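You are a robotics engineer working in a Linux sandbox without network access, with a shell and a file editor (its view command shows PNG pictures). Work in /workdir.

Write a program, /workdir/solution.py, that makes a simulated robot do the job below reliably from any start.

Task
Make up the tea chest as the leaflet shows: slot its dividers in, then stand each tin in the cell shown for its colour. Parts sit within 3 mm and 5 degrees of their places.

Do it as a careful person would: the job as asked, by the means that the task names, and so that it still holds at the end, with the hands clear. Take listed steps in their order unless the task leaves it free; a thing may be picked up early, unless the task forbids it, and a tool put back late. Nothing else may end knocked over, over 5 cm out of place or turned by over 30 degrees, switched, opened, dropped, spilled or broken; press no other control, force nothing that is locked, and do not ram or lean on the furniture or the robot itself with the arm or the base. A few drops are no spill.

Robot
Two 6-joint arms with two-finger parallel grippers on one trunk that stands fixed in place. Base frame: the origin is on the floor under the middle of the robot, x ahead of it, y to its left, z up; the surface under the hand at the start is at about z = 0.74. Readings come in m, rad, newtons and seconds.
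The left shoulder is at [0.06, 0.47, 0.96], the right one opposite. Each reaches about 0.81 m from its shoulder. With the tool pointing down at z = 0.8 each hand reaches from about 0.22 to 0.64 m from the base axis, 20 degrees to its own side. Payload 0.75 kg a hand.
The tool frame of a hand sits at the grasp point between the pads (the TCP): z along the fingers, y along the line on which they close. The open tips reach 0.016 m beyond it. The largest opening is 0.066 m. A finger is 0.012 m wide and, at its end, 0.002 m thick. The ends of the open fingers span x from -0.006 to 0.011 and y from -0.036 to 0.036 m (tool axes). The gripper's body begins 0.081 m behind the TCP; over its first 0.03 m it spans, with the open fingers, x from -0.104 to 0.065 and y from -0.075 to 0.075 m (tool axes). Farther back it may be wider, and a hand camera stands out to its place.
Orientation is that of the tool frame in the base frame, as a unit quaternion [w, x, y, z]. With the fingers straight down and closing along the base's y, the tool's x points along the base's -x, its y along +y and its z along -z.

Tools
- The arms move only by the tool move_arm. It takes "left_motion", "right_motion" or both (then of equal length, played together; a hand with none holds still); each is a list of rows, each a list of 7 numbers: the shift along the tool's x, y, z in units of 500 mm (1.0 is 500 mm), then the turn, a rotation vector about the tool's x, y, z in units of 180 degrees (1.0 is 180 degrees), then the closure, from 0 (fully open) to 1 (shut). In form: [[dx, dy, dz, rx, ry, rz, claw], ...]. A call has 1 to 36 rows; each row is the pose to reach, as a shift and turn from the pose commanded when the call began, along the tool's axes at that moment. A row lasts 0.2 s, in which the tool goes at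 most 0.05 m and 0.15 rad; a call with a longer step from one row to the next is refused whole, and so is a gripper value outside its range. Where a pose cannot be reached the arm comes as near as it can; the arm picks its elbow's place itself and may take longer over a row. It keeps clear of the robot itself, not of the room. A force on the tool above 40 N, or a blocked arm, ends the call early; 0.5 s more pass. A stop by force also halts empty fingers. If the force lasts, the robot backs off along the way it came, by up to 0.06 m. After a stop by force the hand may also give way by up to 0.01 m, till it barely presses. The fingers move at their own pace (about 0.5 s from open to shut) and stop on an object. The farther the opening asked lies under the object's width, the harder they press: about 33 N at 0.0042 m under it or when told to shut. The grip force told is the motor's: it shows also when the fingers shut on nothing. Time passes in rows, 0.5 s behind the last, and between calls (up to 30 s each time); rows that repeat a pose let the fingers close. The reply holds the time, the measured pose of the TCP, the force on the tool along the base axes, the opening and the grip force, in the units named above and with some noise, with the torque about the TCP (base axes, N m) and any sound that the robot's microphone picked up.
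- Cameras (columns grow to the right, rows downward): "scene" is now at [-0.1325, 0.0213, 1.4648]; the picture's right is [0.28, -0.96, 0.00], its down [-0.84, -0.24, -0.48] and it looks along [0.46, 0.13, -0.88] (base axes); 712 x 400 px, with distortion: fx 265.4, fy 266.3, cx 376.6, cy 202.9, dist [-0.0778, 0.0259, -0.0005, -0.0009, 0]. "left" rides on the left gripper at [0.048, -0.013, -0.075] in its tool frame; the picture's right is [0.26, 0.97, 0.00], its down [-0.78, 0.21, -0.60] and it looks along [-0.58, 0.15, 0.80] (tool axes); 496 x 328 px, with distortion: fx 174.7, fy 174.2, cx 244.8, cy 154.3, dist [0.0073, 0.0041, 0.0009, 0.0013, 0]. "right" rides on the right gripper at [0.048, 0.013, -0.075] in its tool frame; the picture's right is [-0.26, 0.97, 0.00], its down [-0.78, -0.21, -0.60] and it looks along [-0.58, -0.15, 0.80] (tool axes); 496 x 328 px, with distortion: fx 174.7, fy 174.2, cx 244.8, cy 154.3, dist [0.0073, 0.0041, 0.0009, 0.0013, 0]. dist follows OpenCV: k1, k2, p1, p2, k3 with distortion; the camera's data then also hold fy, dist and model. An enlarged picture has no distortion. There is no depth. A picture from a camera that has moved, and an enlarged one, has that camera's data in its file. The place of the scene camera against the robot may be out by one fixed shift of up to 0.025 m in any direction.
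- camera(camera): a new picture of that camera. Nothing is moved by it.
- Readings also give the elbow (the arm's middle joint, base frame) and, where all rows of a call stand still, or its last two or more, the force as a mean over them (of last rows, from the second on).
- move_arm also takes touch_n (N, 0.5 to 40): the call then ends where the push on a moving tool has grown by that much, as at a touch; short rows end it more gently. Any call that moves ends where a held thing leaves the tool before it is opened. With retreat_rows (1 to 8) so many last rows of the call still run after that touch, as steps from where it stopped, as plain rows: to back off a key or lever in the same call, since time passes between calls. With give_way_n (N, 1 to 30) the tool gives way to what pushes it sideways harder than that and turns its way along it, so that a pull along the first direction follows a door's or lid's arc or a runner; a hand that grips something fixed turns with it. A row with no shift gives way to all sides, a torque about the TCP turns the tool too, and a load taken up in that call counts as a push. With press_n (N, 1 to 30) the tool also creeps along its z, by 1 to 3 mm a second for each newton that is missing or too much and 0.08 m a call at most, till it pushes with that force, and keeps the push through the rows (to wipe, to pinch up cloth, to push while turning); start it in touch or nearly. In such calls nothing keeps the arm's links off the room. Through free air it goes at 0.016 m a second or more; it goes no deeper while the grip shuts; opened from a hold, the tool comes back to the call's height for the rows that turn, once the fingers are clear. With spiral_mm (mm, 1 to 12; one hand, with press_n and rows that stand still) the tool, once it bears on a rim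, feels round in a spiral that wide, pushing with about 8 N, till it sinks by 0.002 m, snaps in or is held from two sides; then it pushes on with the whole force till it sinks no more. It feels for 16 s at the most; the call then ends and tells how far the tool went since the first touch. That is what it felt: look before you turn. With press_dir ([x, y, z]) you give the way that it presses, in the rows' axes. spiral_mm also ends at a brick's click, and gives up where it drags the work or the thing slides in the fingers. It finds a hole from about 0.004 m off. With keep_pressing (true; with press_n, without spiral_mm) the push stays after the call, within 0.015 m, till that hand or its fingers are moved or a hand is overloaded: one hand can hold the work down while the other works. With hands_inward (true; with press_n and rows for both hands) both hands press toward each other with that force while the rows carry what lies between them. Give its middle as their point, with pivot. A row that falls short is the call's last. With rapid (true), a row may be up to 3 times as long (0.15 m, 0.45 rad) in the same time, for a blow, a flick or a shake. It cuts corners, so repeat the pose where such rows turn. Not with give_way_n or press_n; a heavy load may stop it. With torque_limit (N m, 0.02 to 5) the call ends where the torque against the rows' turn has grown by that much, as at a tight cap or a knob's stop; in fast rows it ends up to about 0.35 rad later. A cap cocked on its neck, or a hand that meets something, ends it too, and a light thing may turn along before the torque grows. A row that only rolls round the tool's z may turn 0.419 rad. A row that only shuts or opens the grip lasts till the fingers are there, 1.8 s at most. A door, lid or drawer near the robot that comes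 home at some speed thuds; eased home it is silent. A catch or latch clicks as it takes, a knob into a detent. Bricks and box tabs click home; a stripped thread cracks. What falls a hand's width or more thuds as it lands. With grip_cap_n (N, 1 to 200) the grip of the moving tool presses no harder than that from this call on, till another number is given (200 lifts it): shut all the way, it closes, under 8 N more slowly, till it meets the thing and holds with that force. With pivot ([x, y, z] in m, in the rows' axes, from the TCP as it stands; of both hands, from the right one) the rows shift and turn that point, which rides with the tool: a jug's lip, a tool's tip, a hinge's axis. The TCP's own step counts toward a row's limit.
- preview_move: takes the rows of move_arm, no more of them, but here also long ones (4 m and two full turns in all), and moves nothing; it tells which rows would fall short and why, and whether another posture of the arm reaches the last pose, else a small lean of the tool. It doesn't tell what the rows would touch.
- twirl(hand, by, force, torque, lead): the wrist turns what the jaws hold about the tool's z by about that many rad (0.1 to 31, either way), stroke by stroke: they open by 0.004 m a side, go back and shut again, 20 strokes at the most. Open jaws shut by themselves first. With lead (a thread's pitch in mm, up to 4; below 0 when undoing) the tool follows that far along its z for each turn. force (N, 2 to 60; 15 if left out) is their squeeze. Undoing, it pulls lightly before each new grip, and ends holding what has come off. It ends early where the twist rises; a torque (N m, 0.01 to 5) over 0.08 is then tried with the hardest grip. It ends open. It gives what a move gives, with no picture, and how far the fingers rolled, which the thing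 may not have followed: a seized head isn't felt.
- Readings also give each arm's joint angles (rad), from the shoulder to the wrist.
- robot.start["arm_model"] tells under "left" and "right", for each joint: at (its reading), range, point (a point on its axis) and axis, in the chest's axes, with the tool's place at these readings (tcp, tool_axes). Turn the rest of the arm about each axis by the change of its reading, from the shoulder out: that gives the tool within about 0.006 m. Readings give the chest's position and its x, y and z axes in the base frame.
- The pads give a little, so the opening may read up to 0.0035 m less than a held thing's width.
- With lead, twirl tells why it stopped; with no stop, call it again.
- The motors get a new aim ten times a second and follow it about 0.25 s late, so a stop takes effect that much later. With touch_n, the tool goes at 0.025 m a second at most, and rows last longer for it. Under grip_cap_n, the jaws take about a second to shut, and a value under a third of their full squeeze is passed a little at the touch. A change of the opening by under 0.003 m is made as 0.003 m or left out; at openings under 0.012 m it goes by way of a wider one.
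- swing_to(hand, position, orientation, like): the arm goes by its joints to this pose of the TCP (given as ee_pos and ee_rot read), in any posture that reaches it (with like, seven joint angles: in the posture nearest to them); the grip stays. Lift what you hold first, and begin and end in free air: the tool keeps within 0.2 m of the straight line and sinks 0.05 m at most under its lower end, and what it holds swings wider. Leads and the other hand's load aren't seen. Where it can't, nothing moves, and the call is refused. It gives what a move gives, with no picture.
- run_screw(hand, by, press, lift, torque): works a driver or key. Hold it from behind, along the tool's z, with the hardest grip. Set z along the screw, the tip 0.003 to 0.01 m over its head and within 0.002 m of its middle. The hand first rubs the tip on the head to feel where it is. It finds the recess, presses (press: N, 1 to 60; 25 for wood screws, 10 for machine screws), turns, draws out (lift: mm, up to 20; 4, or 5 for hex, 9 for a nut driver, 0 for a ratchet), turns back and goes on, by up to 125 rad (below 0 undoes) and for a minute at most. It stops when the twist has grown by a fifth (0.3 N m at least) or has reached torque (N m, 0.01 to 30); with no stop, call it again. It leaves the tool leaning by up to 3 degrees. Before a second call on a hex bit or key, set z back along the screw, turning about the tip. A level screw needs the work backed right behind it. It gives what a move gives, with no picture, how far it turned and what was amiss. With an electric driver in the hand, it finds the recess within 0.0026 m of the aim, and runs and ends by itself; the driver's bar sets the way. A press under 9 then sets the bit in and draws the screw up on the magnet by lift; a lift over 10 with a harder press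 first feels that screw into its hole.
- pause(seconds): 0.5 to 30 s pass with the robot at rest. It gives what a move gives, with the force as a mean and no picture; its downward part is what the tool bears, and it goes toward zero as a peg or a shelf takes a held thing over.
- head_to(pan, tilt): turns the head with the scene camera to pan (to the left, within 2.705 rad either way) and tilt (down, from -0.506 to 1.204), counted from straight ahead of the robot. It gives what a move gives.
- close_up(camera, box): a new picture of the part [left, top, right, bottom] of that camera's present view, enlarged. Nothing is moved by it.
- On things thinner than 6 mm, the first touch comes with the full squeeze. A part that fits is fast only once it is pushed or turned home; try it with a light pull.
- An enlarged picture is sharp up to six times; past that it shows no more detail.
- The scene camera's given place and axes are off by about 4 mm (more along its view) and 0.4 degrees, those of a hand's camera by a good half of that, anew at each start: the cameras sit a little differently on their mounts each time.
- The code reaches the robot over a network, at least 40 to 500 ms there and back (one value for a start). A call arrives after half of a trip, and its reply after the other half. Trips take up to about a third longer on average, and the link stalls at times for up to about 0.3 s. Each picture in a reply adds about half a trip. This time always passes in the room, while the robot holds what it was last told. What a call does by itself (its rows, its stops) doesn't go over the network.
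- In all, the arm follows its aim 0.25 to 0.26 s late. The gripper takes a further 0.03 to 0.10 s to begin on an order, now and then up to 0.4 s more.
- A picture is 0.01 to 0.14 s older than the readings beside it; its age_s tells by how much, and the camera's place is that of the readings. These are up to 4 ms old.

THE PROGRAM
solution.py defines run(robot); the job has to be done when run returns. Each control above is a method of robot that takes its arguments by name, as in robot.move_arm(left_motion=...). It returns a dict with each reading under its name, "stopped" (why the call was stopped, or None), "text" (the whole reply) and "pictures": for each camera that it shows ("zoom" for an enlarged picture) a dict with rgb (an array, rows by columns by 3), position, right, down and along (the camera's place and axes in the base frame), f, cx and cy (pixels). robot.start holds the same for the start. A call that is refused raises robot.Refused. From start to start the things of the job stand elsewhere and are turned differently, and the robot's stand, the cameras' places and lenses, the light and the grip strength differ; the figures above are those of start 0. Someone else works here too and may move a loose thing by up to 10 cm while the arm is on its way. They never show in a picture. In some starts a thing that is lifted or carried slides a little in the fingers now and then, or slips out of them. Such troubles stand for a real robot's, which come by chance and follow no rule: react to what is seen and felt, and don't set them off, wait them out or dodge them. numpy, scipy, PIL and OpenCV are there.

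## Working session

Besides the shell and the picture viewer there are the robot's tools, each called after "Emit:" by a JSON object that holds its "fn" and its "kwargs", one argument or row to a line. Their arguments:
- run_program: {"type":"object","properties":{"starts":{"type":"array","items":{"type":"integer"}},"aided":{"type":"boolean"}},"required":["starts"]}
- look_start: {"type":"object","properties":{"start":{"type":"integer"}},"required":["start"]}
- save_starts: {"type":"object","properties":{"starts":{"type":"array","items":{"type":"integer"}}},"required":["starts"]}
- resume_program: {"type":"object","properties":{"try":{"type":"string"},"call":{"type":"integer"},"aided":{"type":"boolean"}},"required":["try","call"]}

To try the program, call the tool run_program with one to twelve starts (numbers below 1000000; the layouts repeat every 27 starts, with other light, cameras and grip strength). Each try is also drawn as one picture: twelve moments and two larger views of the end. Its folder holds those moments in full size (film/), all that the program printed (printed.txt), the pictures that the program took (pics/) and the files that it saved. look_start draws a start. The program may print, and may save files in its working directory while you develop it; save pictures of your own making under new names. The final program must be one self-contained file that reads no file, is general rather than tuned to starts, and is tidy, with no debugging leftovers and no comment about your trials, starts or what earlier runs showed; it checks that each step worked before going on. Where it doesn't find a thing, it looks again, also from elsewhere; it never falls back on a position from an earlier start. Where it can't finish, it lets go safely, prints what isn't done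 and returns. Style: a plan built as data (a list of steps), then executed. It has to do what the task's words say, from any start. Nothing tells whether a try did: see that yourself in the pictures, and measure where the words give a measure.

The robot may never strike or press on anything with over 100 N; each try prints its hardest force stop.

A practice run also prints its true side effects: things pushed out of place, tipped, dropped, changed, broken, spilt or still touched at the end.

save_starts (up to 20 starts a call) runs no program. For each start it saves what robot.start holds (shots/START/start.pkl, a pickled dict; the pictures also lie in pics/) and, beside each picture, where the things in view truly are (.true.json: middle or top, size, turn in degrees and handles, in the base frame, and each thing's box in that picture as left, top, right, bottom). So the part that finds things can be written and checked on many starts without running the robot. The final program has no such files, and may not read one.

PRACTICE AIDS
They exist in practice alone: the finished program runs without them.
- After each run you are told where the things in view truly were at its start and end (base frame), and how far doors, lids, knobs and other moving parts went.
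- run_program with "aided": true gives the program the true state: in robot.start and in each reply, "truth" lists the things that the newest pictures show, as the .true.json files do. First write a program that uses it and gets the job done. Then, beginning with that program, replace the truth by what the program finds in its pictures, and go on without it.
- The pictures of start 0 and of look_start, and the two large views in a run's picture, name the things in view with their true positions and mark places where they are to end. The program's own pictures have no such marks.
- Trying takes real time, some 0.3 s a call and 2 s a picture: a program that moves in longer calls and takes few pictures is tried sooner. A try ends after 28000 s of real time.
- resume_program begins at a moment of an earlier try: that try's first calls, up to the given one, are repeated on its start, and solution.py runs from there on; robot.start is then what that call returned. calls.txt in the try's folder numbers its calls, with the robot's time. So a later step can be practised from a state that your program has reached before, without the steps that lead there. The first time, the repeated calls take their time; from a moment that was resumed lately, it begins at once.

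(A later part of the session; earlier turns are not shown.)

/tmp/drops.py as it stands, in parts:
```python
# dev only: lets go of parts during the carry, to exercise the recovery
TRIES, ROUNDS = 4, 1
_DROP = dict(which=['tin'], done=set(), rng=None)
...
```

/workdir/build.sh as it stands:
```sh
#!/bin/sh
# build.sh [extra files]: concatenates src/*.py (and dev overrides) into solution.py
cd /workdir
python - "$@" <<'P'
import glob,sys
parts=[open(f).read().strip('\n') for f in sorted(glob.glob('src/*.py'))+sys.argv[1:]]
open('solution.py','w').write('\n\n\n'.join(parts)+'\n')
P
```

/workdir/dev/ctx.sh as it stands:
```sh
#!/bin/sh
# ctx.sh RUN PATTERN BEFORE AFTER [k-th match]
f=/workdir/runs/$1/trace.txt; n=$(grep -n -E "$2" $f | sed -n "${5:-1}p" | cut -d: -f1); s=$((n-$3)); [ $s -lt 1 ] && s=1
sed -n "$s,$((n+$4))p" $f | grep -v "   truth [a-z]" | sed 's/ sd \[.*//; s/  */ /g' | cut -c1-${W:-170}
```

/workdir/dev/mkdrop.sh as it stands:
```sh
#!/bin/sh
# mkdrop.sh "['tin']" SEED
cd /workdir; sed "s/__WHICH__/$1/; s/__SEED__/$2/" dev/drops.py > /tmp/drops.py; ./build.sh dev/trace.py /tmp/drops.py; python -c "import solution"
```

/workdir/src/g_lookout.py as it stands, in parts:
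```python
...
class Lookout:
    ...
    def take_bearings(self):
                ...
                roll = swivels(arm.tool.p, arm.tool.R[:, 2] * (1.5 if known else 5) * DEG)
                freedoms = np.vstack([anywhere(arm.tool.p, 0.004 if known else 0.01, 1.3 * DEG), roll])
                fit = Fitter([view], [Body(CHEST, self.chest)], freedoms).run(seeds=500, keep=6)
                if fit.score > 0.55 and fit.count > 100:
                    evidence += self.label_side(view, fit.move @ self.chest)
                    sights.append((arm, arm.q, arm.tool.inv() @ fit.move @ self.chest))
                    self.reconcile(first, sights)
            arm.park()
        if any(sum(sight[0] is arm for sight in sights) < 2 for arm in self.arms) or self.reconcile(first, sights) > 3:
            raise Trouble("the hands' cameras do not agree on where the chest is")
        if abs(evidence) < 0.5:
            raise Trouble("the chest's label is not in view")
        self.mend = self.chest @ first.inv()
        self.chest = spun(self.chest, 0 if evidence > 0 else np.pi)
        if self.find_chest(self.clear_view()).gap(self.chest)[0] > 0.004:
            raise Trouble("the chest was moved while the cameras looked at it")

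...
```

```bash
cd /workdir && W=200 dev/ctx.sh 030_start9 "the black tin is not where" 14 40 | grep -v "^\[[0-9]* [0-9]*s\] [lr] n" ; echo; W=200 dev/ctx.sh 030_start8 "the black tin is not where" 14 40 | grep -v "^\[[0-9]* [0-9]*s\] [lr] n"; echo;  W=200 dev/ctx.sh 030_start8 "do not agree" 40 5 | grep -v "^\[[0-9]* [0-9]*s\] [lr] n"
```

```text
[360 600s] scan blue 0.75 [582. -90.] 0
[360 600s] scan yellow 0.8 [ 510. -180.] 0
[360 600s] scan black 0.17 [ 879. -111.] 0
[360 600s] scan orange 0.73 [ 270. -159.] 0
[360 600s] scan purple 0.79 [ 381. -162.] 0
[360 600s] scan green 0.76 [ 453. -330.] 0
[360 600s] scan red 0.74 [405. -63.] 0
[360 600s] scan slate 0.46 [282. 381.] -66
[360 600s] errs {'chest': (3,), 'blue': (3,), 'red': (4,), 'yellow': (3,), 'orange': (3,), 'purple': (5,), 'green': (5,), 'stand': (4,), 'black': (685, 180)}
[360 600s] mine chest [308.36 142.9 740. ] -69.2 {'leaflet': [609, 228, 740], 'blue tin': [585, -88, 740], 'red tin': [410, -59, 740], 'yellow tin': [516, -179, 740], 'orange tin': [275, -161, 740], '
[360 600s] LOCATE black tin
[361 600s] fit192 black v1 sc 0.08 n 144 d [-1.09 -2.79 -0.04] [-0.01 0. -0. ]
[361 600s] REVIEW black tin
[361 600s] fit193 black v1 sc 0.09 n 154 d [1.91 0.53 0. ] [-0.01 -0.01 -0. ]
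[361 600s] TROUBLE the black tin is not where it was expected
[361 600s] SEARCH black tin
[364 607s] EXAMINE black tin 
[374 631s] fit194 black v4 sc 0.09 n 132 d [ 0.37 -1.66 0.62] [-1.23 -3.6 -0.01]
[374 631s] fit195 black v4 sc 0.08 n 127 d [ 1.48 -0.27 -0.62] [-0.26 -0.84 -0.01]
[374 631s] fit196 black v4 sc 0.08 n 136 d [ 1.37 -0.05 -1.44] [ 1.17 -2.39 -0.15]
[374 631s] fit197 black v4 sc 0.09 n 143 d [-0.08 0.49 0.1 ] [ 4.11 -1.02 0.28]
[374 631s] fit198 black v4 sc 0.11 n 167 d [-2.39 -4.36 -0.69] [-2.91 1.76 0.02]
[374 631s] fit199 black v4 sc 0.11 n 168 d [-0.45 0. -0.23] [0.12 0.27 0.01]
[374 631s] fit200 black v4 sc 0.10 n 179 d [-0.23 0.29 0.31] [-0.28 0.15 0.02]
[374 631s] fit201 black v4 sc 0.11 n 167 d [-0.33 0.14 -0.17] [0.14 0.24 0. ]
[374 631s] fit202 black v4 sc 0.10 n 180 d [-0.08 0.21 0.28] [-0.23 0.07 0.02]
[374 631s] fit203 black v4 sc 0.10 n 173 d [-0. 2.96 -0.76] [ 1.1 -0. -0. ]
[375 631s] fit204 black v4 sc 0.11 n 170 d [ 0.02 0.69 -0.02] [-0.47 0.21 0.02]
[375 631s] fit205 black v4 sc 0.11 n 167 d [ 0.01 0.37 -0.13] [ 0.15 -0.33 -0.01]
[375 631s] fit206 black v4 sc 0.12 n 179 d [-0.14 -0.16 0.01] [ 0.82 -0.01 0. ]
[375 631s] fit207 black v4 sc 0.12 n 170 d [-0.12 0.07 0.01] [-0.09 -0.11 -0. ]
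[375 631s] fit208 black v4 sc 0.11 n 181 d [-0.35 -0.25 0.16] [ 0.49 -0.11 -0. ]
[375 631s] fit209 black v4 sc 0.12 n 167 d [0. 0.31 0.12] [ 0.33 -0. -0. ]
[375 631s] TROUBLE the black tin is not there
[375 631s] EXAMINE black tin 
[385 659s] fit210 black v4 sc 0.21 n 216 d [ 3.89 -3.6 -2.02] [-4.4 -1.2 -0.19]
[385 659s] fit211 black v4 sc 0.32 n 226 d [ 8.31 -5.72 -1.74] [-8.15 -6.7 -0.45]
[385 659s] fit212 black v4 sc 0.22 n 281 d [-0.59 -6.99 0.18] [ 0.5 -0.28 0.13]
[385 659s] fit213 black v4 sc 0.21 n 271 d [13.04 -5.04 -7.22] [ -1.74 -12.04 1.42]
[385 659s] fit214 black v4 sc 0.26 n 244 d [6.66 1.37 2.08] [ 3.18 -8.72 0.86]
[385 659s] fit215 black v4 sc 0.31 n 202 d [ 1.69 -0.78 -0.64] [-0.27 -0.17 0.07]
[385 659s] fit216 black v4 sc 0.32 n 199 d [0.49 0.27 1.42] [-0.62 0.6 -0.02]
[385 659s] fit217 black v4 sc 0.31 n 199 d [0.35 0.22 0.47] [ 0.13 -0.11 0.01]
[385 659s] fit218 black v4 sc 0.30 n 199 d [ 0.97 -0.14 0.44] [0.81 1.13 0.09]
[385 659s] fit219 black v4 sc 0.22 n 151 d [-0. 1.66 3.35] [-2.83 0. -0. ]

[301 565s] scan purple 0.76 [ 444. -351.] 0
[301 565s] scan cream 0.39 [ 333. -303.] 0
[301 565s] scan yellow 0.62 [ 219. -324.] 0
[301 565s] scan red 0.8 [ 549. -270.] 0
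[301 565s] scan green 0.75 [ 525. -108.] 0
[301 565s] scan black 0.19 [ 312. -210.] 0
[301 565s] scan orange 0.65 [ 300. -162.] 0
[301 565s] scan slate 0.67 [414. 294.] -104
[301 565s] errs {'chest': (10,), 'blue': (7,), 'purple': (9,), 'cream': (20, 90), 'yellow': (10,), 'red': (8,), 'green': (9,), 'orange': (9,), 'stand': (6,), 'black': (42, 90)}
[301 565s] mine chest [320.03 37.21 740. ] 50.1 {'leaflet': [639, 18, 740], 'blue tin': [543, 94, 740], 'purple tin': [444, -355, 740], 'cream tin': [316, -325, 740], 'yellow tin': [215, -328, 740], '
[301 565s] LOCATE black tin
[302 565s] fit179 black v1 sc 0.15 n 159 d [6.7 9.22 0.07] [-0.03 0.02 -0. ]
[302 565s] REVIEW black tin
[302 565s] fit180 black v1 sc 0.08 n 107 d [ 1.35 2.99 -0.01] [-0.03 0.01 -0. ]
[302 565s] TROUBLE the black tin is not where it was expected
[302 565s] SEARCH black tin
[303 565s] EXAMINE black tin 
[313 596s] fit181 black v4 sc 0.55 n 275 d [ 7.03 -0.33 1.25] [ 0.37 -1.55 0.07]
[313 596s] fit182 black v4 sc 0.62 n 285 d [ 0.68 1.29 -7.44] [-6.76 9.54 0.2 ]
[313 596s] fit183 black v4 sc 0.30 n 361 d [-1.71 0.22 -5.58] [-3.7 4.2 0.21]
[313 596s] fit184 black v4 sc 0.51 n 304 d [-2.53 -5.9 -6.26] [-16.96 9.4 -0.8 ]
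[313 596s] fit185 black v4 sc 0.45 n 278 d [ 2.87 3.8 -0.57] [ 0.17 -1.62 -0.16]
[313 596s] fit186 black v4 sc 0.64 n 276 d [ 2.15 0.97 -0.9 ] [ 0.03 -0.01 -0.01]
[313 596s] fit187 black v4 sc 0.55 n 275 d [5.83 0.87 1.21] [-1.5 -1.98 -0.3 ]
[313 596s] fit188 black v4 sc 0.64 n 275 d [ 0.5 0.18 -0.17] [ 0.02 -0.02 -0. ]
[313 596s] fit189 black v4 sc 0.55 n 276 d [4.23 1.63 0.51] [-1.52 -1.98 -0.26]
[313 596s] fit190 black v4 sc 0.59 n 300 d [-0. 1.26 1.07] [ 0.15 -0. 0. ]
[314 596s] fit191 black v4 sc 0.63 n 327 d [-4.62 -1.42 -0.95] [-0.34 0.45 0.02]
[314 596s] fit192 black v4 sc 0.58 n 326 d [-3.37 -2.59 -0.53] [-0.11 0.06 0. ]
[314 596s] fit193 black v4 sc 0.56 n 288 d [-4.62 -1.24 0.72] [ 2.06 2.25 -0.35]
[314 596s] fit194 black v4 sc 0.59 n 328 d [-1.08 -0.63 -0.3 ] [-0.02 0.02 -0. ]
[314 596s] fit195 black v4 sc 0.56 n 297 d [-0.58 -1.74 -0.08] [ 2.05 2.18 -0.13]
[314 596s] fit196 black v4 sc 0.59 n 330 d [-0. 4.25 1.7 ] [ 0.34 -0. 0. ]
[314 596s] found [ 331.09 -196.88 762.6 ] tilt 90 axis [-0.69 -0.73 0. ] [([0.339, -0.199, 0.763], 90)]
[314 596s] TROUBLE no arm has a clear way to bring the black tin to its place
[314 596s] RECOVER
[314 596s] PUT_IN black tin
[314 596s] SURVEY
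[315 596s] scan bamboo 0.41 [318. 36.] 51
[315 596s] fit197 chest v1 sc 0.88 n 357 d [ 2.68 -0.71 0.44] [-0.01 -0.02 -0.92]
[316 596s] fit198 chest v1 sc 0.82 n 1113 d [-0.46 -0.12 -0.25] [ 0.02 0.06 -0. ]
[317 596s] scan ink 0.67 [639. 18.] -90
[317 596s] scan blue 0.76 [540. 96.] 0
[317 596s] scan purple 0.76 [ 444. -351.] 0
[317 596s] scan cream 0.38 [ 333. -303.] 0
[317 596s] scan yellow 0.61 [ 219. -324.] 0
[317 596s] scan red 0.8 [ 549. -270.] 0
[317 596s] scan green 0.75 [ 525. -108.] 0
[317 596s] scan black 0.2 [ 312. -210.] 0
[317 596s] scan orange 0.65 [ 300. -162.] 0
[317 596s] scan slate 0.7 [411. 294.] -104

[7 15s] scan bamboo 0.46 [339. 45.] 48
[7 15s] fit1 chest v1 sc 0.89 n 295 d [-5.14 3.32 9.68] [ 0.05 -0.05 2.25]
[8 15s] fit2 chest v1 sc 0.88 n 733 d [-0.22 -0.42 -0.85] [-0.03 -0.14 0.09]
[10 23s] fit3 chest v1 sc 0.74 n 356 d [-19.16 -27.2 8.76] [-1.93 1.97 5.02]
[10 23s] RECONCILE 
[10 23s] miss 0.35
[12 28s] fit4 chest v1 sc 0.78 n 364 d [-1.14 1.32 -1.68] [ 0.16 0.13 -0.12]
[12 28s] RECONCILE 
[12 28s] miss 0.75
[14 34s] fit5 chest v1 sc 0.77 n 416 d [-0.33 -0.18 -0.92] [-0.11 -0.22 -0.01]
[14 34s] RECONCILE 
[14 34s] miss 1.15
[16 40s] fit6 chest v1 sc 0.81 n 272 d [ 2.59 -1.44 -0.43] [-0.46 -0.02 0.08]
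[16 40s] RECONCILE 
[16 40s] miss 3.02
[19 54s] fit7 chest v1 sc 0.80 n 261 d [ 6.64 -4.3 0.19] [ 0.57 -1.35 -3.41]
[19 54s] RECONCILE 
[19 54s] miss 3.01
[21 59s] fit8 chest v1 sc 0.64 n 361 d [ 1.04 -0.2 1.04] [ 0.15 -0.41 0.25]
[21 59s] RECONCILE 
[21 59s] miss 3.01
[23 64s] fit9 chest v1 sc 0.62 n 395 d [ 3. -1.28 1.78] [-0.29 -0.81 -0.28]
[23 64s] RECONCILE 
[23 64s] miss 3.03
[25 70s] fit10 chest v1 sc 0.77 n 227 d [ 0.2 -1.63 0.25] [-0.3 0.04 -0.29]
[25 70s] RECONCILE 
[25 70s] miss 3.03
[26 77s] RECONCILE 
[26 77s] miss 3.03
[26 77s] TROUBLE the hands' cameras do not agree on where the chest is
[26 77s] RECOVER
[26 77s] TAKE_BEARINGS
[27 77s] scan bamboo 0.46 [339. 45.] 48
[27 77s] fit11 chest v1 sc 0.88 n 296 d [-5.11 3.3 9.64] [ 0.04 -0.06 2.25]
[28 77s] fit12 chest v1 sc 0.88 n 733 d [-0.24 -0.4 -0.8 ] [-0.03 -0.14 0.09]
```

```bash
cd /workdir && grep -h -E "\] miss " runs/030_start8/trace.txt | awk '{print $4}' | tr '\n' ' '; echo; for d in runs/02[4-9]* runs/030*; do echo -n "$(basename $d):$(grep -h -E "\] miss " $d/trace.txt | tail -1 | awk '{print $4}') "; done; echo; ls runs/030_start8/film runs/030_start9/film | head -40
```

```text
0.35 0.75 1.15 3.02 3.01 3.01 3.03 3.03 3.03 0.42 0.67 1.28 2.72 2.69 2.68 2.68 2.64 2.64 
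024_start1:1.98 024_start11:1.38 024_start3:1.94 024_start7:1.57 025_start0:0.89 025_start10:1.99 025_start12:2.36 025_start2:1.69 025_start5:1.45 025_start6:1.65 025_start8:2.71 025_start9:1.51 026_start0:1.03 026_start12:2.91 026_start6:1.78 026_start8:2.99 027_start13:1.07 027_start14:2.56 027_start15:1.64 027_start6:1.61 028_start10:2.41 028_start13:1.34 028_start14:2.76 028_start5:1.42 029_start16:2.64 029_start27:1.67 029_start28:1.31 029_start29:1.66 029_start30:1.71 029_start31:2.17 029_start32:1.15 029_start34:1.61 029_start35:2.64 029_start36:1.62 029_start38:1.99 029_start39:1.71 030_start1:2.25 030_start3:2.09 030_start8:2.64 030_start9:1.64 
runs/030_start8/film:
00_0s.png
01_23s.png
02_60s.png
03_84s.png
04_126s.png
05_165s.png
06_243s.png
07_305s.png
08_419s.png
09_520s.png
10_675s.png
11_737s.png

runs/030_start9/film:
00_0s.png
01_49s.png
02_109s.png
03_211s.png
04_342s.png
05_550s.png
06_810s.png
07_1010s.png
08_1249s.png
09_1623s.png
10_2000s.png
11_2351s.png
```

View /workdir/runs/030_start8/fit_006_0.jpg

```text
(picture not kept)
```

```bash
cd /workdir && sed -i 's/or self.reconcile(first, sights) > 3:/or self.reconcile(first, sights) > 5:/' src/g_lookout.py && python dev/mont.py 2 1.3 runs/030_start8/film/10_675s.png runs/030_start8/film/11_737s.png runs/030_start9/film/06_810s.png runs/030_start9/film/11_2351s.png && cat dev/mont.py | head -20; ls runs/030_start9/pics | sed -n 150,175p | tr '\n' ' '
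```

```text
import sys
from PIL import Image
def mont(files,out,cols=2,scale=1):
    ims=[Image.open(f).convert('RGB') if isinstance(f,str) else Image.fromarray(f) for f in files]
    if scale!=1: ims=[i.resize((int(i.width*scale),int(i.height*scale)),Image.LANCZOS) for i in ims]
    w=max(i.width for i in ims);h=max(i.height for i in ims)
    rows=(len(ims)+cols-1)//cols
    M=Image.new('RGB',(w*cols,h*rows))
    for k,i in enumerate(ims): M.paste(i,((k%cols)*w,(k//cols)*h))
    M.save(out)
if __name__=='__main__':
    mont(sys.argv[3:],'/tmp/m.png',int(sys.argv[1]),float(sys.argv[2]))
1077_left.png 1078_zoom.json 1078_zoom.png 107_zoom.json 107_zoom.png 1084_zoom.json 1084_zoom.png 1085_zoom.json 1085_zoom.png 1086_zoom.json 1086_zoom.png 1087_zoom.json 1087_zoom.png 1088_zoom.json 1088_zoom.png 108_zoom.json 108_zoom.png 1090_left.json 1090_left.png 1092_left.json 1092_left.png 1094_left.json 1094_left.png 1097_zoom.json 1097_zoom.png 1098_zoom.json 
```

View /tmp/m.png

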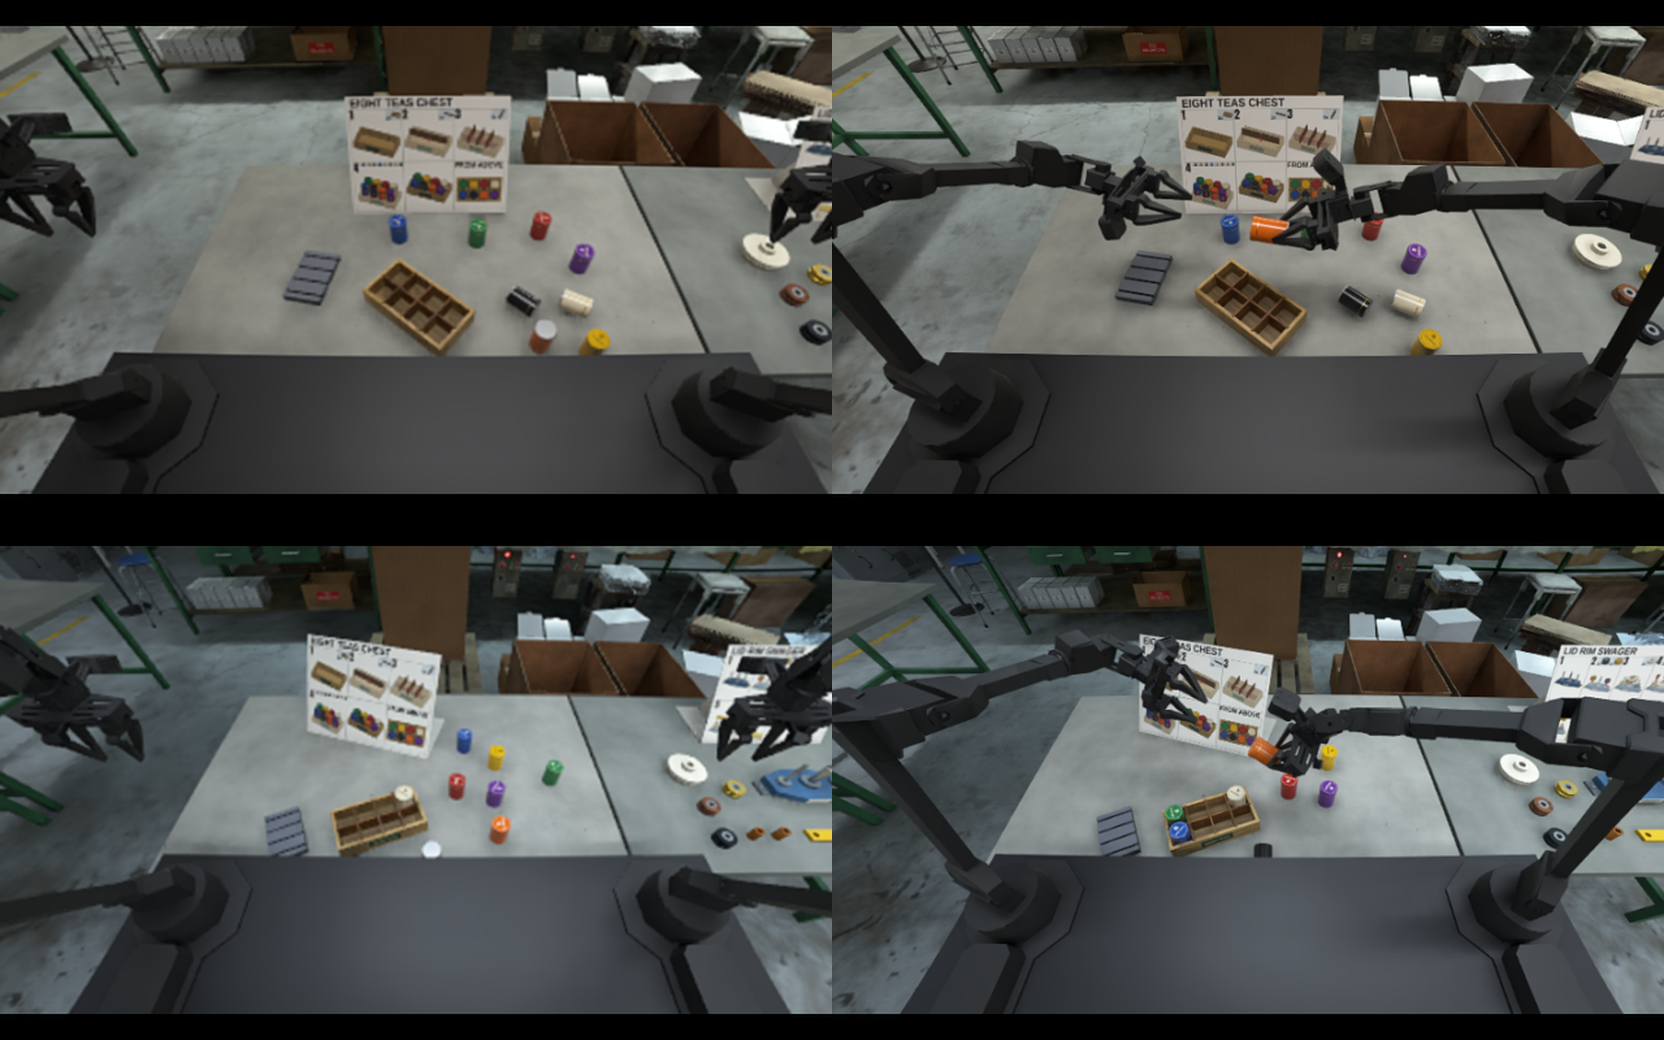

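```bash
cd /workdir && sed -i 's/^TRIES, ROUNDS = 4, 1/TRIES, ROUNDS = 3, 2/' dev/drops.py && dev/mkdrop.sh "['tin']" 0
```

```text
(no output)
```

Emit:
{"fn": "run_program", "kwargs": {
  "starts": [1,3,8,5,11,13],
  "aided": true
}}

```text
start 1: the program crashed; ended at 1754 s after 1008 calls; force stops 0; side effects: none; picture: runs/031_start1/film.png
truly, at the start (base frame, m): bamboo tea chest middle [0.333, -0.002, 0.763], turned 111.0 degrees; long divider middle [0.465, 0.246, 0.766], turned -61.0 degrees; short divider middle [0.371, 0.193, 0.766], turned -61.0 degrees; short divider middle [0.402, 0.211, 0.766], turned -61.0 degrees; short divider middle [0.434, 0.228, 0.766], turned -61.0 degrees; green tea tin middle [0.35, -0.295, 0.773], turned -134.0 degrees; yellow tea tin middle [0.274, -0.168, 0.773], turned 76.0 degrees; red tea tin middle [0.452, -0.414, 0.773], turned 5.0 degrees; cream tea tin middle [0.557, -0.165, 0.773], turned -2.0 degrees; blue tea tin middle [0.476, 0.014, 0.773], turned 158.0 degrees; black tea tin middle [0.258, -0.408, 0.773], turned 33.0 degrees; orange tea tin middle [0.477, -0.175, 0.773], turned 17.0 degrees; purple tea tin middle [0.547, -0.361, 0.773], turned 143.0 degrees; divider stand middle [0.418, 0.22, 0.749], turned -61.0 degrees; leaflet middle [0.73, -0.116, 0.873], turned -90.0 degrees
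truly, at the end (base frame, m): bamboo tea chest middle [0.337, -0.005, 0.763], turned 88.0 degrees; long divider middle [0.337, -0.005, 0.767], turned -92.0 degrees; short divider middle [0.339, 0.048, 0.767], turned -2.0 degrees; short divider middle [0.337, -0.005, 0.767], turned -2.0 degrees; short divider middle [0.335, -0.057, 0.767], turned -2.0 degrees; green tea tin middle [0.308, -0.084, 0.78], turned -37.0 degrees; yellow tea tin middle [0.24, -0.058, 0.763], turned 84.0 degrees; red tea tin middle [0.312, 0.022, 0.78], turned -178.0 degrees; cream tea tin middle [0.314, 0.074, 0.78], turned 56.0 degrees; blue tea tin middle [0.422, -0.132, 0.763], turned -14.0 degrees; black tea tin middle [0.362, -0.03, 0.78], turned -148.0 degrees; orange tea tin middle [0.364, 0.019, 0.78], turned -172.0 degrees; purple tea tin middle [0.367, 0.074, 0.78], turned 67.0 degrees
Not done: stand the orange tin in its cell (the chest is not in view).
Not done: stand the red tin in its cell (the chest is not in view).
Not done: stand the yellow tin in its cell (the chest is not in view).
Not done: stand the purple tin in its cell (the chest is not in view).
Not done: stand the blue tin in its cell (the chest is not in view).
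Not done: stand the cream tin in its cell (the chest is not in view).
Not done: stand the green tin in its cell (the chest is not in view).

start 3: the program crashed; ended at 4424 s after 1936 calls; force stops 0; side effects: none; picture: runs/031_start3/film.png
truly, at the start (base frame, m): bamboo tea chest middle [0.338, 0.09, 0.763], turned 80.0 degrees; long divider middle [0.505, 0.427, 0.766], turned -86.0 degrees; short divider middle [0.398, 0.419, 0.766], turned -86.0 degrees; short divider middle [0.434, 0.422, 0.766], turned -86.0 degrees; short divider middle [0.47, 0.425, 0.766], turned -86.0 degrees; green tea tin middle [0.481, 0.103, 0.773], turned -115.0 degrees; yellow tea tin middle [0.403, -0.371, 0.773], turned 23.0 degrees; red tea tin middle [0.511, -0.109, 0.773], turned -9.0 degrees; cream tea tin middle [0.319, -0.157, 0.773], turned 112.0 degrees; blue tea tin middle [0.504, 0.02, 0.773], turned 94.0 degrees; black tea tin middle [0.427, -0.152, 0.773], turned 51.0 degrees; orange tea tin middle [0.286, -0.347, 0.773], turned -151.0 degrees; purple tea tin middle [0.549, -0.183, 0.773], turned 12.0 degrees; divider stand middle [0.452, 0.423, 0.749], turned -86.0 degrees; leaflet middle [0.726, 0.159, 0.873], turned -89.0 degrees
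truly, at the end (base frame, m): bamboo tea chest middle [0.334, 0.091, 0.763], turned 80.0 degrees; long divider middle [0.334, 0.091, 0.767], turned -100.0 degrees; short divider middle [0.343, 0.143, 0.767], turned -10.0 degrees; short divider middle [0.334, 0.091, 0.767], turned -10.0 degrees; short divider middle [0.325, 0.038, 0.767], turned -10.0 degrees; green tea tin middle [0.294, 0.018, 0.78], turned 137.0 degrees; yellow tea tin middle [0.304, 0.069, 0.78], turned 65.0 degrees; red tea tin middle [0.143, -0.171, 0.069], turned 74.0 degrees; cream tea tin middle [0.291, -0.057, 0.773], turned 128.0 degrees; blue tea tin middle [0.348, 0.006, 0.78], turned -45.0 degrees; black tea tin middle [0.354, 0.061, 0.78], turned -77.0 degrees; orange tea tin middle [0.364, 0.111, 0.78], turned 82.0 degrees; purple tea tin middle [0.373, 0.165, 0.78], turned -133.0 degrees; black roller middle [0.31, -0.76, 0.752], turned -90.0 degrees; divider stand middle [0.444, 0.423, 0.749], turned -85.0 degrees; rusty roller middle [0.41, -0.77, 0.752], turned -90.0 degrees
Not done: stand the blue tin in its cell (the blue tin is nowhere in view).
Not done: stand the green tin in its cell (it has to wait for an earlier step).
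Not done: stand the cream tin in its cell (the cream tin is not where it was expected).
Not done: stand the orange tin in its cell (the orange tin is nowhere in view).
Not done: stand the purple tin in its cell (dropped on purpose).
Not done: stand the red tin in its cell (the red tin is nowhere in view).
Not done: stand the yellow tin in its cell (the yellow tin is not where it was expected).

start 8: the program crashed; ended at 1769 s after 967 calls; force stops 0; side effects: none; picture: runs/031_start8/film.png
truly, at the start (base frame, m): bamboo tea chest middle [0.335, 0.028, 0.763], turned 50.0 degrees; long divider middle [0.48, 0.28, 0.766], turned -101.0 degrees; short divider middle [0.374, 0.3, 0.766], turned -101.0 degrees; short divider middle [0.409, 0.293, 0.766], turned -101.0 degrees; short divider middle [0.444, 0.287, 0.766], turned -101.0 degrees; green tea tin middle [0.536, -0.109, 0.773], turned 111.0 degrees; yellow tea tin middle [0.225, -0.329, 0.773], turned -145.0 degrees; red tea tin middle [0.563, -0.274, 0.773], turned 175.0 degrees; cream tea tin middle [0.355, -0.282, 0.773], turned -61.0 degrees; blue tea tin middle [0.55, 0.092, 0.773], turned 116.0 degrees; black tea tin middle [0.523, -0.436, 0.773], turned -145.0 degrees; orange tea tin middle [0.309, -0.166, 0.773], turned 127.0 degrees; purple tea tin middle [0.453, -0.356, 0.773], turned -15.0 degrees; divider stand middle [0.427, 0.29, 0.749], turned -101.0 degrees; leaflet middle [0.736, 0.015, 0.873], turned -89.0 degrees
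truly, at the end (base frame, m): bamboo tea chest middle [0.331, 0.032, 0.763], turned 51.0 degrees; long divider middle [0.331, 0.032, 0.767], turned -129.0 degrees; short divider middle [0.364, 0.073, 0.767], turned -39.0 degrees; short divider middle [0.33, 0.031, 0.767], turned -39.0 degrees; short divider middle [0.297, -0.01, 0.767], turned -39.0 degrees; green tea tin middle [0.26, -0.014, 0.78], turned 172.0 degrees; yellow tea tin middle [0.293, 0.026, 0.78], turned -83.0 degrees; red tea tin middle [0.327, 0.069, 0.78], turned -107.0 degrees; cream tea tin middle [0.358, 0.111, 0.78], turned 140.0 degrees; blue tea tin middle [0.3, -0.048, 0.78], turned 128.0 degrees; black tea tin middle [0.334, -0.005, 0.78], turned -176.0 degrees; orange tea tin middle [0.367, 0.036, 0.78], turned -45.0 degrees; purple tea tin middle [0.401, 0.078, 0.78], turned -87.0 degrees; black roller middle [0.26, -0.86, 0.752], turned -90.0 degrees
Not done: stand the orange tin in its cell (the chest is not in view).
Not done: stand the purple tin in its cell (the chest is not in view).
Not done: stand the green tin in its cell (the chest is not in view).
Not done: stand the yellow tin in its cell (the chest is not in view).
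Not done: stand the blue tin in its cell (the chest is not in view).
Not done: stand the cream tin in its cell (the chest is not in view).
Not done: stand the red tin in its cell (the chest is not in view).

start 5: the program crashed; ended at 3892 s after 1895 calls; force stops 0; side effects: none; picture: runs/031_start5/film.png
truly, at the start (base frame, m): bamboo tea chest middle [0.409, 0.089, 0.763], turned 11.0 degrees; long divider middle [0.349, 0.32, 0.766], turned -85.0 degrees; short divider middle [0.241, 0.311, 0.766], turned -85.0 degrees; short divider middle [0.277, 0.314, 0.766], turned -85.0 degrees; short divider middle [0.313, 0.317, 0.766], turned -85.0 degrees; green tea tin middle [0.215, 0.048, 0.773], turned 3.0 degrees; yellow tea tin middle [0.496, -0.151, 0.773], turned 73.0 degrees; red tea tin middle [0.25, -0.177, 0.773], turned 21.0 degrees; cream tea tin middle [0.349, -0.079, 0.773], turned 60.0 degrees; blue tea tin middle [0.349, -0.268, 0.773], turned 37.0 degrees; black tea tin middle [0.483, -0.077, 0.773], turned 71.0 degrees; orange tea tin middle [0.327, -0.45, 0.773], turned -59.0 degrees; purple tea tin middle [0.473, -0.325, 0.773], turned 8.0 degrees; divider stand middle [0.295, 0.315, 0.749], turned -85.0 degrees; leaflet middle [0.679, -0.028, 0.873], turned -97.0 degrees
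truly, at the end (base frame, m): bamboo tea chest middle [0.406, 0.091, 0.763], turned 10.0 degrees; long divider middle [0.406, 0.091, 0.767], turned 10.0 degrees; short divider middle [0.458, 0.101, 0.767], turned -80.0 degrees; short divider middle [0.406, 0.092, 0.767], turned -80.0 degrees; short divider middle [0.353, 0.082, 0.767], turned -80.0 degrees; green tea tin middle [0.211, 0.001, 0.763], turned -143.0 degrees; yellow tea tin middle [0.374, 0.112, 0.78], turned -153.0 degrees; red tea tin middle [0.459, 0.204, 0.763], turned 161.0 degrees; cream tea tin middle [0.478, 0.132, 0.78], turned 14.0 degrees; blue tea tin middle [0.332, 0.052, 0.78], turned -20.0 degrees; black tea tin middle [0.383, 0.061, 0.78], turned -37.0 degrees; orange tea tin middle [0.437, 0.07, 0.78], turned 169.0 degrees; purple tea tin middle [0.489, 0.078, 0.78], turned 108.0 degrees; divider stand middle [0.297, 0.317, 0.749], turned -85.0 degrees; black roller middle [0.26, -0.86, 0.752], turned -90.0 degrees
Not done: stand the orange tin in its cell (the orange tin is nowhere in view).
Not done: stand the red tin in its cell (the red tin slid in the fingers).
Not done: stand the blue tin in its cell (dropped on purpose).
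Not done: stand the green tin in its cell (the green tin is not where it was expected).
Not done: stand the yellow tin in its cell (the yellow tin does not show in the fingers).

start 11: the program crashed; ended at 6100 s after 2794 calls; force stops 0; side effects: chest green on the floor; chest cream on the floor; picture: runs/031_start11/film.png
truly, at the start (base frame, m): bamboo tea chest middle [0.427, -0.034, 0.763], turned -84.0 degrees; long divider middle [0.564, 0.344, 0.766], turned -57.0 degrees; short divider middle [0.473, 0.285, 0.766], turned -57.0 degrees; short divider middle [0.504, 0.305, 0.766], turned -57.0 degrees; short divider middle [0.534, 0.324, 0.766], turned -57.0 degrees; green tea tin middle [0.601, -0.185, 0.773], turned -18.0 degrees; yellow tea tin middle [0.603, -0.059, 0.773], turned -71.0 degrees; red tea tin middle [0.562, -0.282, 0.773], turned -140.0 degrees; cream tea tin middle [0.308, -0.303, 0.773], turned 125.0 degrees; blue tea tin middle [0.573, 0.09, 0.773], turned 53.0 degrees; black tea tin middle [0.429, -0.293, 0.773], turned 32.0 degrees; orange tea tin middle [0.357, -0.198, 0.773], turned -81.0 degrees; purple tea tin middle [0.399, -0.462, 0.773], turned 116.0 degrees
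truly, at the end (base frame, m): bamboo tea chest middle [0.401, -0.005, 0.763], turned -109.0 degrees; long divider middle [0.402, -0.005, 0.767], turned -109.0 degrees; short divider middle [0.384, -0.054, 0.767], turned -19.0 degrees; short divider middle [0.401, -0.004, 0.767], turned -19.0 degrees; short divider middle [0.418, 0.045, 0.767], turned -19.0 degrees; green tea tin middle [0.228, -1.086, 0.023], turned -162.0 degrees; yellow tea tin middle [0.436, 0.011, 0.78], turned -82.0 degrees; red tea tin middle [0.564, -0.199, 0.763], turned -161.0 degrees; cream tea tin middle [0.251, -0.19, 0.023], turned -173.0 degrees; blue tea tin middle [0.401, 0.078, 0.78], turned -132.0 degrees; black tea tin middle [0.66, -0.048, 0.763], turned 7.0 degrees; orange tea tin middle [0.369, -0.022, 0.78], turned -45.0 degrees; purple tea tin middle [0.35, -0.071, 0.78], turned 63.0 degrees
Not done: stand the green tin in its cell (the green tin is nowhere in view).
Not done: stand the red tin in its cell (the red tin slid in the fingers).
Not done: stand the black tin in its cell (dropped on purpose).
Not done: stand the orange tin in its cell (the orange tin is not where it was expected).
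Not done: stand the blue tin in its cell (the blue tin does not show in the fingers).
Not done: stand the cream tin in its cell (the cream tin is nowhere in view).
Not done: stand the purple tin in its cell (dropped on purpose).

start 13: the program crashed; ended at 3342 s after 1656 calls; force stops 0; side effects: none; picture: runs/031_start13/film.png
truly, at the start (base frame, m): bamboo tea chest middle [0.462, 0.01, 0.763], turned 10.0 degrees; long divider middle [0.41, 0.205, 0.766], turned -127.0 degrees; short divider middle [0.323, 0.27, 0.766], turned -127.0 degrees; short divider middle [0.352, 0.248, 0.766], turned -127.0 degrees; short divider middle [0.381, 0.227, 0.766], turned -127.0 degrees; green tea tin middle [0.318, -0.267, 0.773], turned -160.0 degrees; yellow tea tin middle [0.428, -0.163, 0.773], turned -139.0 degrees; red tea tin middle [0.524, -0.142, 0.773], turned 98.0 degrees; cream tea tin middle [0.51, -0.417, 0.773], turned -20.0 degrees; blue tea tin middle [0.259, 0.011, 0.773], turned 7.0 degrees; black tea tin middle [0.334, -0.185, 0.773], turned 16.0 degrees; orange tea tin middle [0.532, -0.302, 0.773], turned -122.0 degrees; purple tea tin middle [0.382, -0.414, 0.773], turned -82.0 degrees; divider stand middle [0.366, 0.238, 0.749], turned -127.0 degrees; leaflet middle [0.721, -0.066, 0.873], turned -85.0 degrees
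truly, at the end (base frame, m): bamboo tea chest middle [0.463, 0.017, 0.763], turned 10.0 degrees; long divider middle [0.464, 0.018, 0.767], turned -171.0 degrees; short divider middle [0.516, 0.027, 0.767], turned 100.0 degrees; short divider middle [0.464, 0.018, 0.767], turned 99.0 degrees; short divider middle [0.411, 0.009, 0.767], turned 100.0 degrees; green tea tin middle [0.383, 0.03, 0.78], turned -29.0 degrees; yellow tea tin middle [0.432, 0.039, 0.78], turned 2.0 degrees; red tea tin middle [0.487, 0.049, 0.78], turned 148.0 degrees; cream tea tin middle [0.537, 0.056, 0.78], turned 103.0 degrees; blue tea tin middle [0.39, -0.02, 0.78], turned -23.0 degrees; black tea tin middle [0.495, -0.439, 0.773], turned 129.0 degrees; orange tea tin middle [0.495, -0.003, 0.78], turned -85.0 degrees; purple tea tin middle [0.546, 0.004, 0.78], turned 161.0 degrees
Not done: stand the orange tin in its cell (no arm has a clear way to bring the orange tin to its place).
Not done: stand the red tin in its cell (no arm has a clear way to bring the red tin to its place).
Not done: stand the black tin in its cell (dropped on purpose).
Not done: stand the yellow tin in its cell (the yellow tin is nowhere in view).
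Not done: stand the blue tin in its cell (the right arm was stopped: None).
Not done: stand the green tin in its cell (dropped on purpose).
```

```bash
cd /workdir && for s in 1 8; do echo "== $s"; grep -E "TROUBLE|STOPPED|SOUND|Error|HAND_OVER|found|PUT_IN.*tin|INSPECT" runs/031_start$s/trace.txt | sed 's/  */ /g; s/ is not / ~ /; s/TROUBLE/T/; s/ tin//g; s/ the / /g' | cut -c1-110 | uniq -f2 -c | sed 's/^ *//' ; done
```

```text
== 1
1 [251 428s] INSPECT 
1 [256 443s] PUT_IN orange
1 [274 469s] T dropped on purpose
1 [275 471s] PUT_IN orange
1 [280 476s] T orange ~ in its cell
1 [291 501s] found [ 458.74 -309.49 762.6 ] tilt 90 axis [-0.26 0.97 0. ] [([0.458, -0.307, 0.763], 90)]
1 [303 527s] HAND_OVER right left cost 4.9 lean 10 grip [ 1.62 0. 53.5 ] back [0.13 0.72 0.68]
1 [340 592s] PUT_IN black
1 [359 623s] SOUND ['heard: thud']
1 [359 623s] T dropped on purpose
1 [360 624s] PUT_IN black
1 [365 629s] T black ~ where it was expected
1 [377 662s] found [ 238.83 -545.6 762.6 ] tilt 90 axis [0.17 0.99 0. ] [([0.242, -0.545, 0.763], 90)]
1 [389 689s] HAND_OVER right left cost 5.9 lean 20 grip [ 3.87 0. 49. ] back [-0.14 0.49 0.86]
1 [442 786s] PUT_IN red
1 [461 817s] T dropped on purpose
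1 [462 818s] PUT_IN red
1 [467 824s] T red ~ in its cell
1 [479 852s] found [ 361.61 -158.93 762.6 ] tilt 90 axis [-0.05 -1. -0. ] [([0.359, -0.156, 0.763], 90)]
1 [491 880s] HAND_OVER right left cost 4.5 lean 10 grip [ 1.62 0. 49. ] back [-0.17 0.72 0.68]
1 [534 959s] PUT_IN yellow
1 [553 993s] T dropped on purpose
1 [554 994s] PUT_IN yellow
1 [559 999s] T yellow ~ in its cell
1 [571 1028s] found [243.15 -55.54 762.6 ] tilt 90 axis [ 0.99 -0.13 0. ] [([0.241, -0.055, 0.763], 90)]
1 [583 1056s] HAND_OVER right left cost 8.4 lean 10 grip [ 1.62 0. 53.5 ] back [-0.06 0.71 0.7 ]
1 [595 1084s] T yellow ~ where it was expected
1 [602 1097s] PUT_IN yellow
1 [602 1097s] HAND_OVER right left cost 8.7 lean 10 grip [ 1.62 0. 53.5 ] back [-0.06 0.71 0.7 ]
1 [614 1124s] T yellow ~ where it was expected
1 [631 1165s] PUT_IN purple
1 [649 1189s] SOUND ['heard: thud']
1 [649 1189s] T dropped on purpose
1 [650 1190s] PUT_IN purple
1 [655 1194s] T purple ~ in its cell
1 [666 1219s] found [ 407.02 -373.91 762.6 ] tilt 90 axis [-0.95 -0.31 0. ] [([0.408, -0.371, 0.763], 90)]
1 [678 1244s] HAND_OVER right left cost 4.2 lean 0 grip [-0.5 0. 49. ] back [-0.29 0.59 0.75]
1 [716 1312s] PUT_IN blue
1 [735 1343s] T dropped on purpose
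1 [736 1344s] PUT_IN blue
1 [741 1349s] T blue ~ in its cell
1 [752 1373s] found [ 537.06 -162.97 752.68] tilt 90 axis [-0.23 -0.97 -0.01] [([0.525, -0.157, 0.763], 90)]
1 [752 1373s] T no arm has a clear way to bring blue to its place
1 [752 1373s] PUT_IN blue
1 [756 1373s] T no arm has a clear way to bring blue to its place
1 [756 1373s] PUT_IN cream
1 [774 1404s] T dropped on purpose
1 [775 1405s] PUT_IN cream
1 [808 1473s] T cream ~ where it was expected
1 [809 1476s] PUT_IN cream
1 [845 1531s] PUT_IN green
1 [864 1562s] T dropped on purpose
1 [865 1563s] PUT_IN green
1 [870 1567s] T green ~ in its cell
1 [881 1593s] found [321.34 -76.27 803.63] tilt 68 axis [0.84 0.38 0.38] [([0.317, -0.075, 0.805], 64)]
1 [893 1623s] HAND_OVER right left cost 9.6 lean 20 grip [ 3.87 0. 53.5 ] back [-0.29 0.68 0.67]
1 [932 1693s] INSPECT 
1 [936 1699s] T blue ~ in its cell
1 [936 1699s] T cream ~ in its cell
1 [936 1699s] T green ~ in its cell
1 [936 1699s] T orange ~ in its cell
1 [936 1699s] T purple ~ in its cell
1 [936 1699s] T red ~ in its cell
1 [936 1699s] T yellow ~ in its cell
1 [936 1699s] PUT_IN orange
1 [939 1699s] T chest ~ in view
1 [939 1699s] PUT_IN orange
1 [942 1699s] T chest ~ in view
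1 [942 1699s] PUT_IN orange
1 [945 1699s] T chest ~ in view
1 [945 1699s] PUT_IN red
1 [948 1699s] T chest ~ in view
1 [948 1699s] PUT_IN red
1 [951 1699s] T chest ~ in view
1 [951 1699s] PUT_IN red
1 [954 1699s] T chest ~ in view
1 [954 1699s] PUT_IN yellow
1 [957 1699s] T chest ~ in view
1 [957 1699s] PUT_IN yellow
1 [960 1699s] T chest ~ in view
1 [960 1699s] PUT_IN yellow
1 [963 1699s] T chest ~ in view
1 [963 1699s] PUT_IN purple
1 [966 1699s] T chest ~ in view
1 [966 1699s] PUT_IN purple
1 [969 1699s] T chest ~ in view
1 [969 1699s] PUT_IN purple
1 [972 1699s] T chest ~ in view
1 [972 1699s] PUT_IN blue
1 [975 1699s] T chest ~ in view
1 [975 1699s] PUT_IN blue
1 [978 1699s] T chest ~ in view
1 [978 1699s] PUT_IN blue
1 [981 1699s] T chest ~ in view
1 [981 1699s] PUT_IN cream
1 [984 1699s] T chest ~ in view
1 [984 1699s] PUT_IN cream
1 [987 1699s] T chest ~ in view
1 [987 1699s] PUT_IN cream
1 [990 1699s] T chest ~ in view
1 [990 1699s] PUT_IN green
1 [993 1699s] T chest ~ in view
1 [993 1699s] PUT_IN green
1 [996 1699s] T chest ~ in view
1 [996 1699s] PUT_IN green
1 [999 1699s] T chest ~ in view
1 [999 1699s] INSPECT 
1 [1002 1699s] T chest ~ in view
1 [1002 1699s] INSPECT 
1 [1005 1699s] T chest ~ in view
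1 [1005 1699s] INSPECT 
1 [1008 1699s] T chest ~ in view
== 8
1 [237 430s] INSPECT 
1 [242 444s] PUT_IN black
1 [260 475s] T dropped on purpose
1 [261 476s] PUT_IN black
1 [266 480s] T black ~ where it was expected
1 [278 511s] found [ 343.79 -180.11 762.6 ] tilt 90 axis [-0.45 -0.89 0. ] [([0.352, -0.183, 0.763], 90)]
1 [290 539s] HAND_OVER right left cost 5.2 lean 10 grip [ 1.62 0. 49. ] back [-0.24 0.66 0.71]
1 [330 622s] PUT_IN orange
1 [349 657s] T dropped on purpose
1 [350 658s] PUT_IN orange
1 [355 664s] T orange ~ in its cell
1 [367 696s] found [ 261.71 -220.82 773. ] tilt 180 axis [-0. 0. -1.] [([0.269, -0.223, 0.773], 180)]
1 [379 728s] HAND_OVER right left cost 8.2 lean 10 grip [ 1.62 0. 49. ] back [0.07 0.99 0.09]
1 [424 822s] PUT_IN purple
1 [443 859s] T dropped on purpose
1 [444 860s] PUT_IN purple
1 [449 866s] T purple ~ in its cell
1 [460 893s] found [423.83 -21.2 762.6 ] tilt 90 axis [0.19 0.98 0. ] [([0.432, -0.027, 0.763], 90)]
1 [472 923s] HAND_OVER right left cost 4.9 lean 0 grip [-0.5 0. 49. ] back [0.25 0.82 0.51]
1 [517 1007s] PUT_IN green
1 [536 1040s] T dropped on purpose
1 [537 1042s] PUT_IN green
1 [542 1046s] T green ~ in its cell
1 [554 1077s] found [271.53 -41.08 820.6 ] tilt 0 axis [ 0. -0. 1.] [([0.281, -0.044, 0.82], 0)]
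1 [597 1148s] PUT_IN yellow
1 [616 1184s] SOUND ['heard: thud']
1 [616 1184s] T dropped on purpose
1 [617 1185s] PUT_IN yellow
1 [622 1190s] T yellow ~ in its cell
1 [634 1222s] found [ 244.33 -296.26 762.6 ] tilt 90 axis [ 0.92 0.38 -0. ] [([0.25, -0.298, 0.763], 90)]
1 [646 1252s] HAND_OVER right left cost 9.1 lean 20 grip [ 3.87 0. 53.5 ] back [-0.29 0.68 0.67]
1 [695 1344s] PUT_IN blue
1 [714 1378s] T dropped on purpose
1 [715 1379s] PUT_IN blue
1 [753 1440s] PUT_IN cream
1 [758 1445s] T cream ~ in its cell
1 [769 1474s] found [ 334.36 -326.87 762.6 ] tilt 90 axis [-0.49 -0.87 0. ] [([0.341, -0.328, 0.763], 90)]
1 [781 1502s] HAND_OVER right left cost 4.0 lean 0 grip [-0.5 0. 49. ] back [-0.29 0.59 0.75]
1 [831 1596s] PUT_IN red
1 [850 1630s] SOUND ['heard: thud']
1 [850 1630s] T dropped on purpose
1 [851 1631s] PUT_IN red
1 [891 1694s] INSPECT 
1 [895 1700s] T blue ~ in its cell
1 [895 1700s] T cream ~ in its cell
1 [895 1700s] T green ~ in its cell
1 [895 1700s] T orange ~ in its cell
1 [895 1700s] T purple ~ in its cell
1 [895 1700s] T red ~ in its cell
1 [895 1700s] T yellow ~ in its cell
1 [895 1700s] PUT_IN orange
1 [898 1700s] T chest ~ in view
1 [898 1700s] PUT_IN orange
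1 [901 1700s] T chest ~ in view
1 [901 1700s] PUT_IN orange
1 [904 1700s] T chest ~ in view
1 [904 1700s] PUT_IN purple
1 [907 1700s] T chest ~ in view
1 [907 1700s] PUT_IN purple
1 [910 1700s] T chest ~ in view
1 [910 1700s] PUT_IN purple
1 [913 1700s] T chest ~ in view
1 [913 1700s] PUT_IN green
1 [916 1700s] T chest ~ in view
1 [916 1700s] PUT_IN green
1 [919 1700s] T chest ~ in view
1 [919 1700s] PUT_IN green
1 [922 1700s] T chest ~ in view
1 [922 1700s] PUT_IN yellow
1 [925 1700s] T chest ~ in view
1 [925 1700s] PUT_IN yellow
1 [928 1700s] T chest ~ in view
1 [928 1700s] PUT_IN yellow
1 [931 1700s] T chest ~ in view
1 [931 1700s] PUT_IN blue
1 [934 1700s] T chest ~ in view
1 [934 1700s] PUT_IN blue
1 [937 1700s] T chest ~ in view
1 [937 1700s] PUT_IN blue
1 [940 1700s] T chest ~ in view
1 [940 1700s] PUT_IN cream
1 [943 1700s] T chest ~ in view
1 [943 1700s] PUT_IN cream
1 [946 1700s] T chest ~ in view
1 [946 1700s] PUT_IN cream
1 [949 1700s] T chest ~ in view
1 [949 1700s] PUT_IN red
1 [952 1700s] T chest ~ in view
1 [952 1700s] PUT_IN red
1 [955 1700s] T chest ~ in view
1 [955 1700s] PUT_IN red
1 [958 1700s] T chest ~ in view
1 [958 1700s] INSPECT 
1 [961 1700s] T chest ~ in view
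1 [961 1700s] INSPECT 
1 [964 1700s] T chest ~ in view
1 [964 1700s] INSPECT 
1 [967 1700s] T chest ~ in view
```

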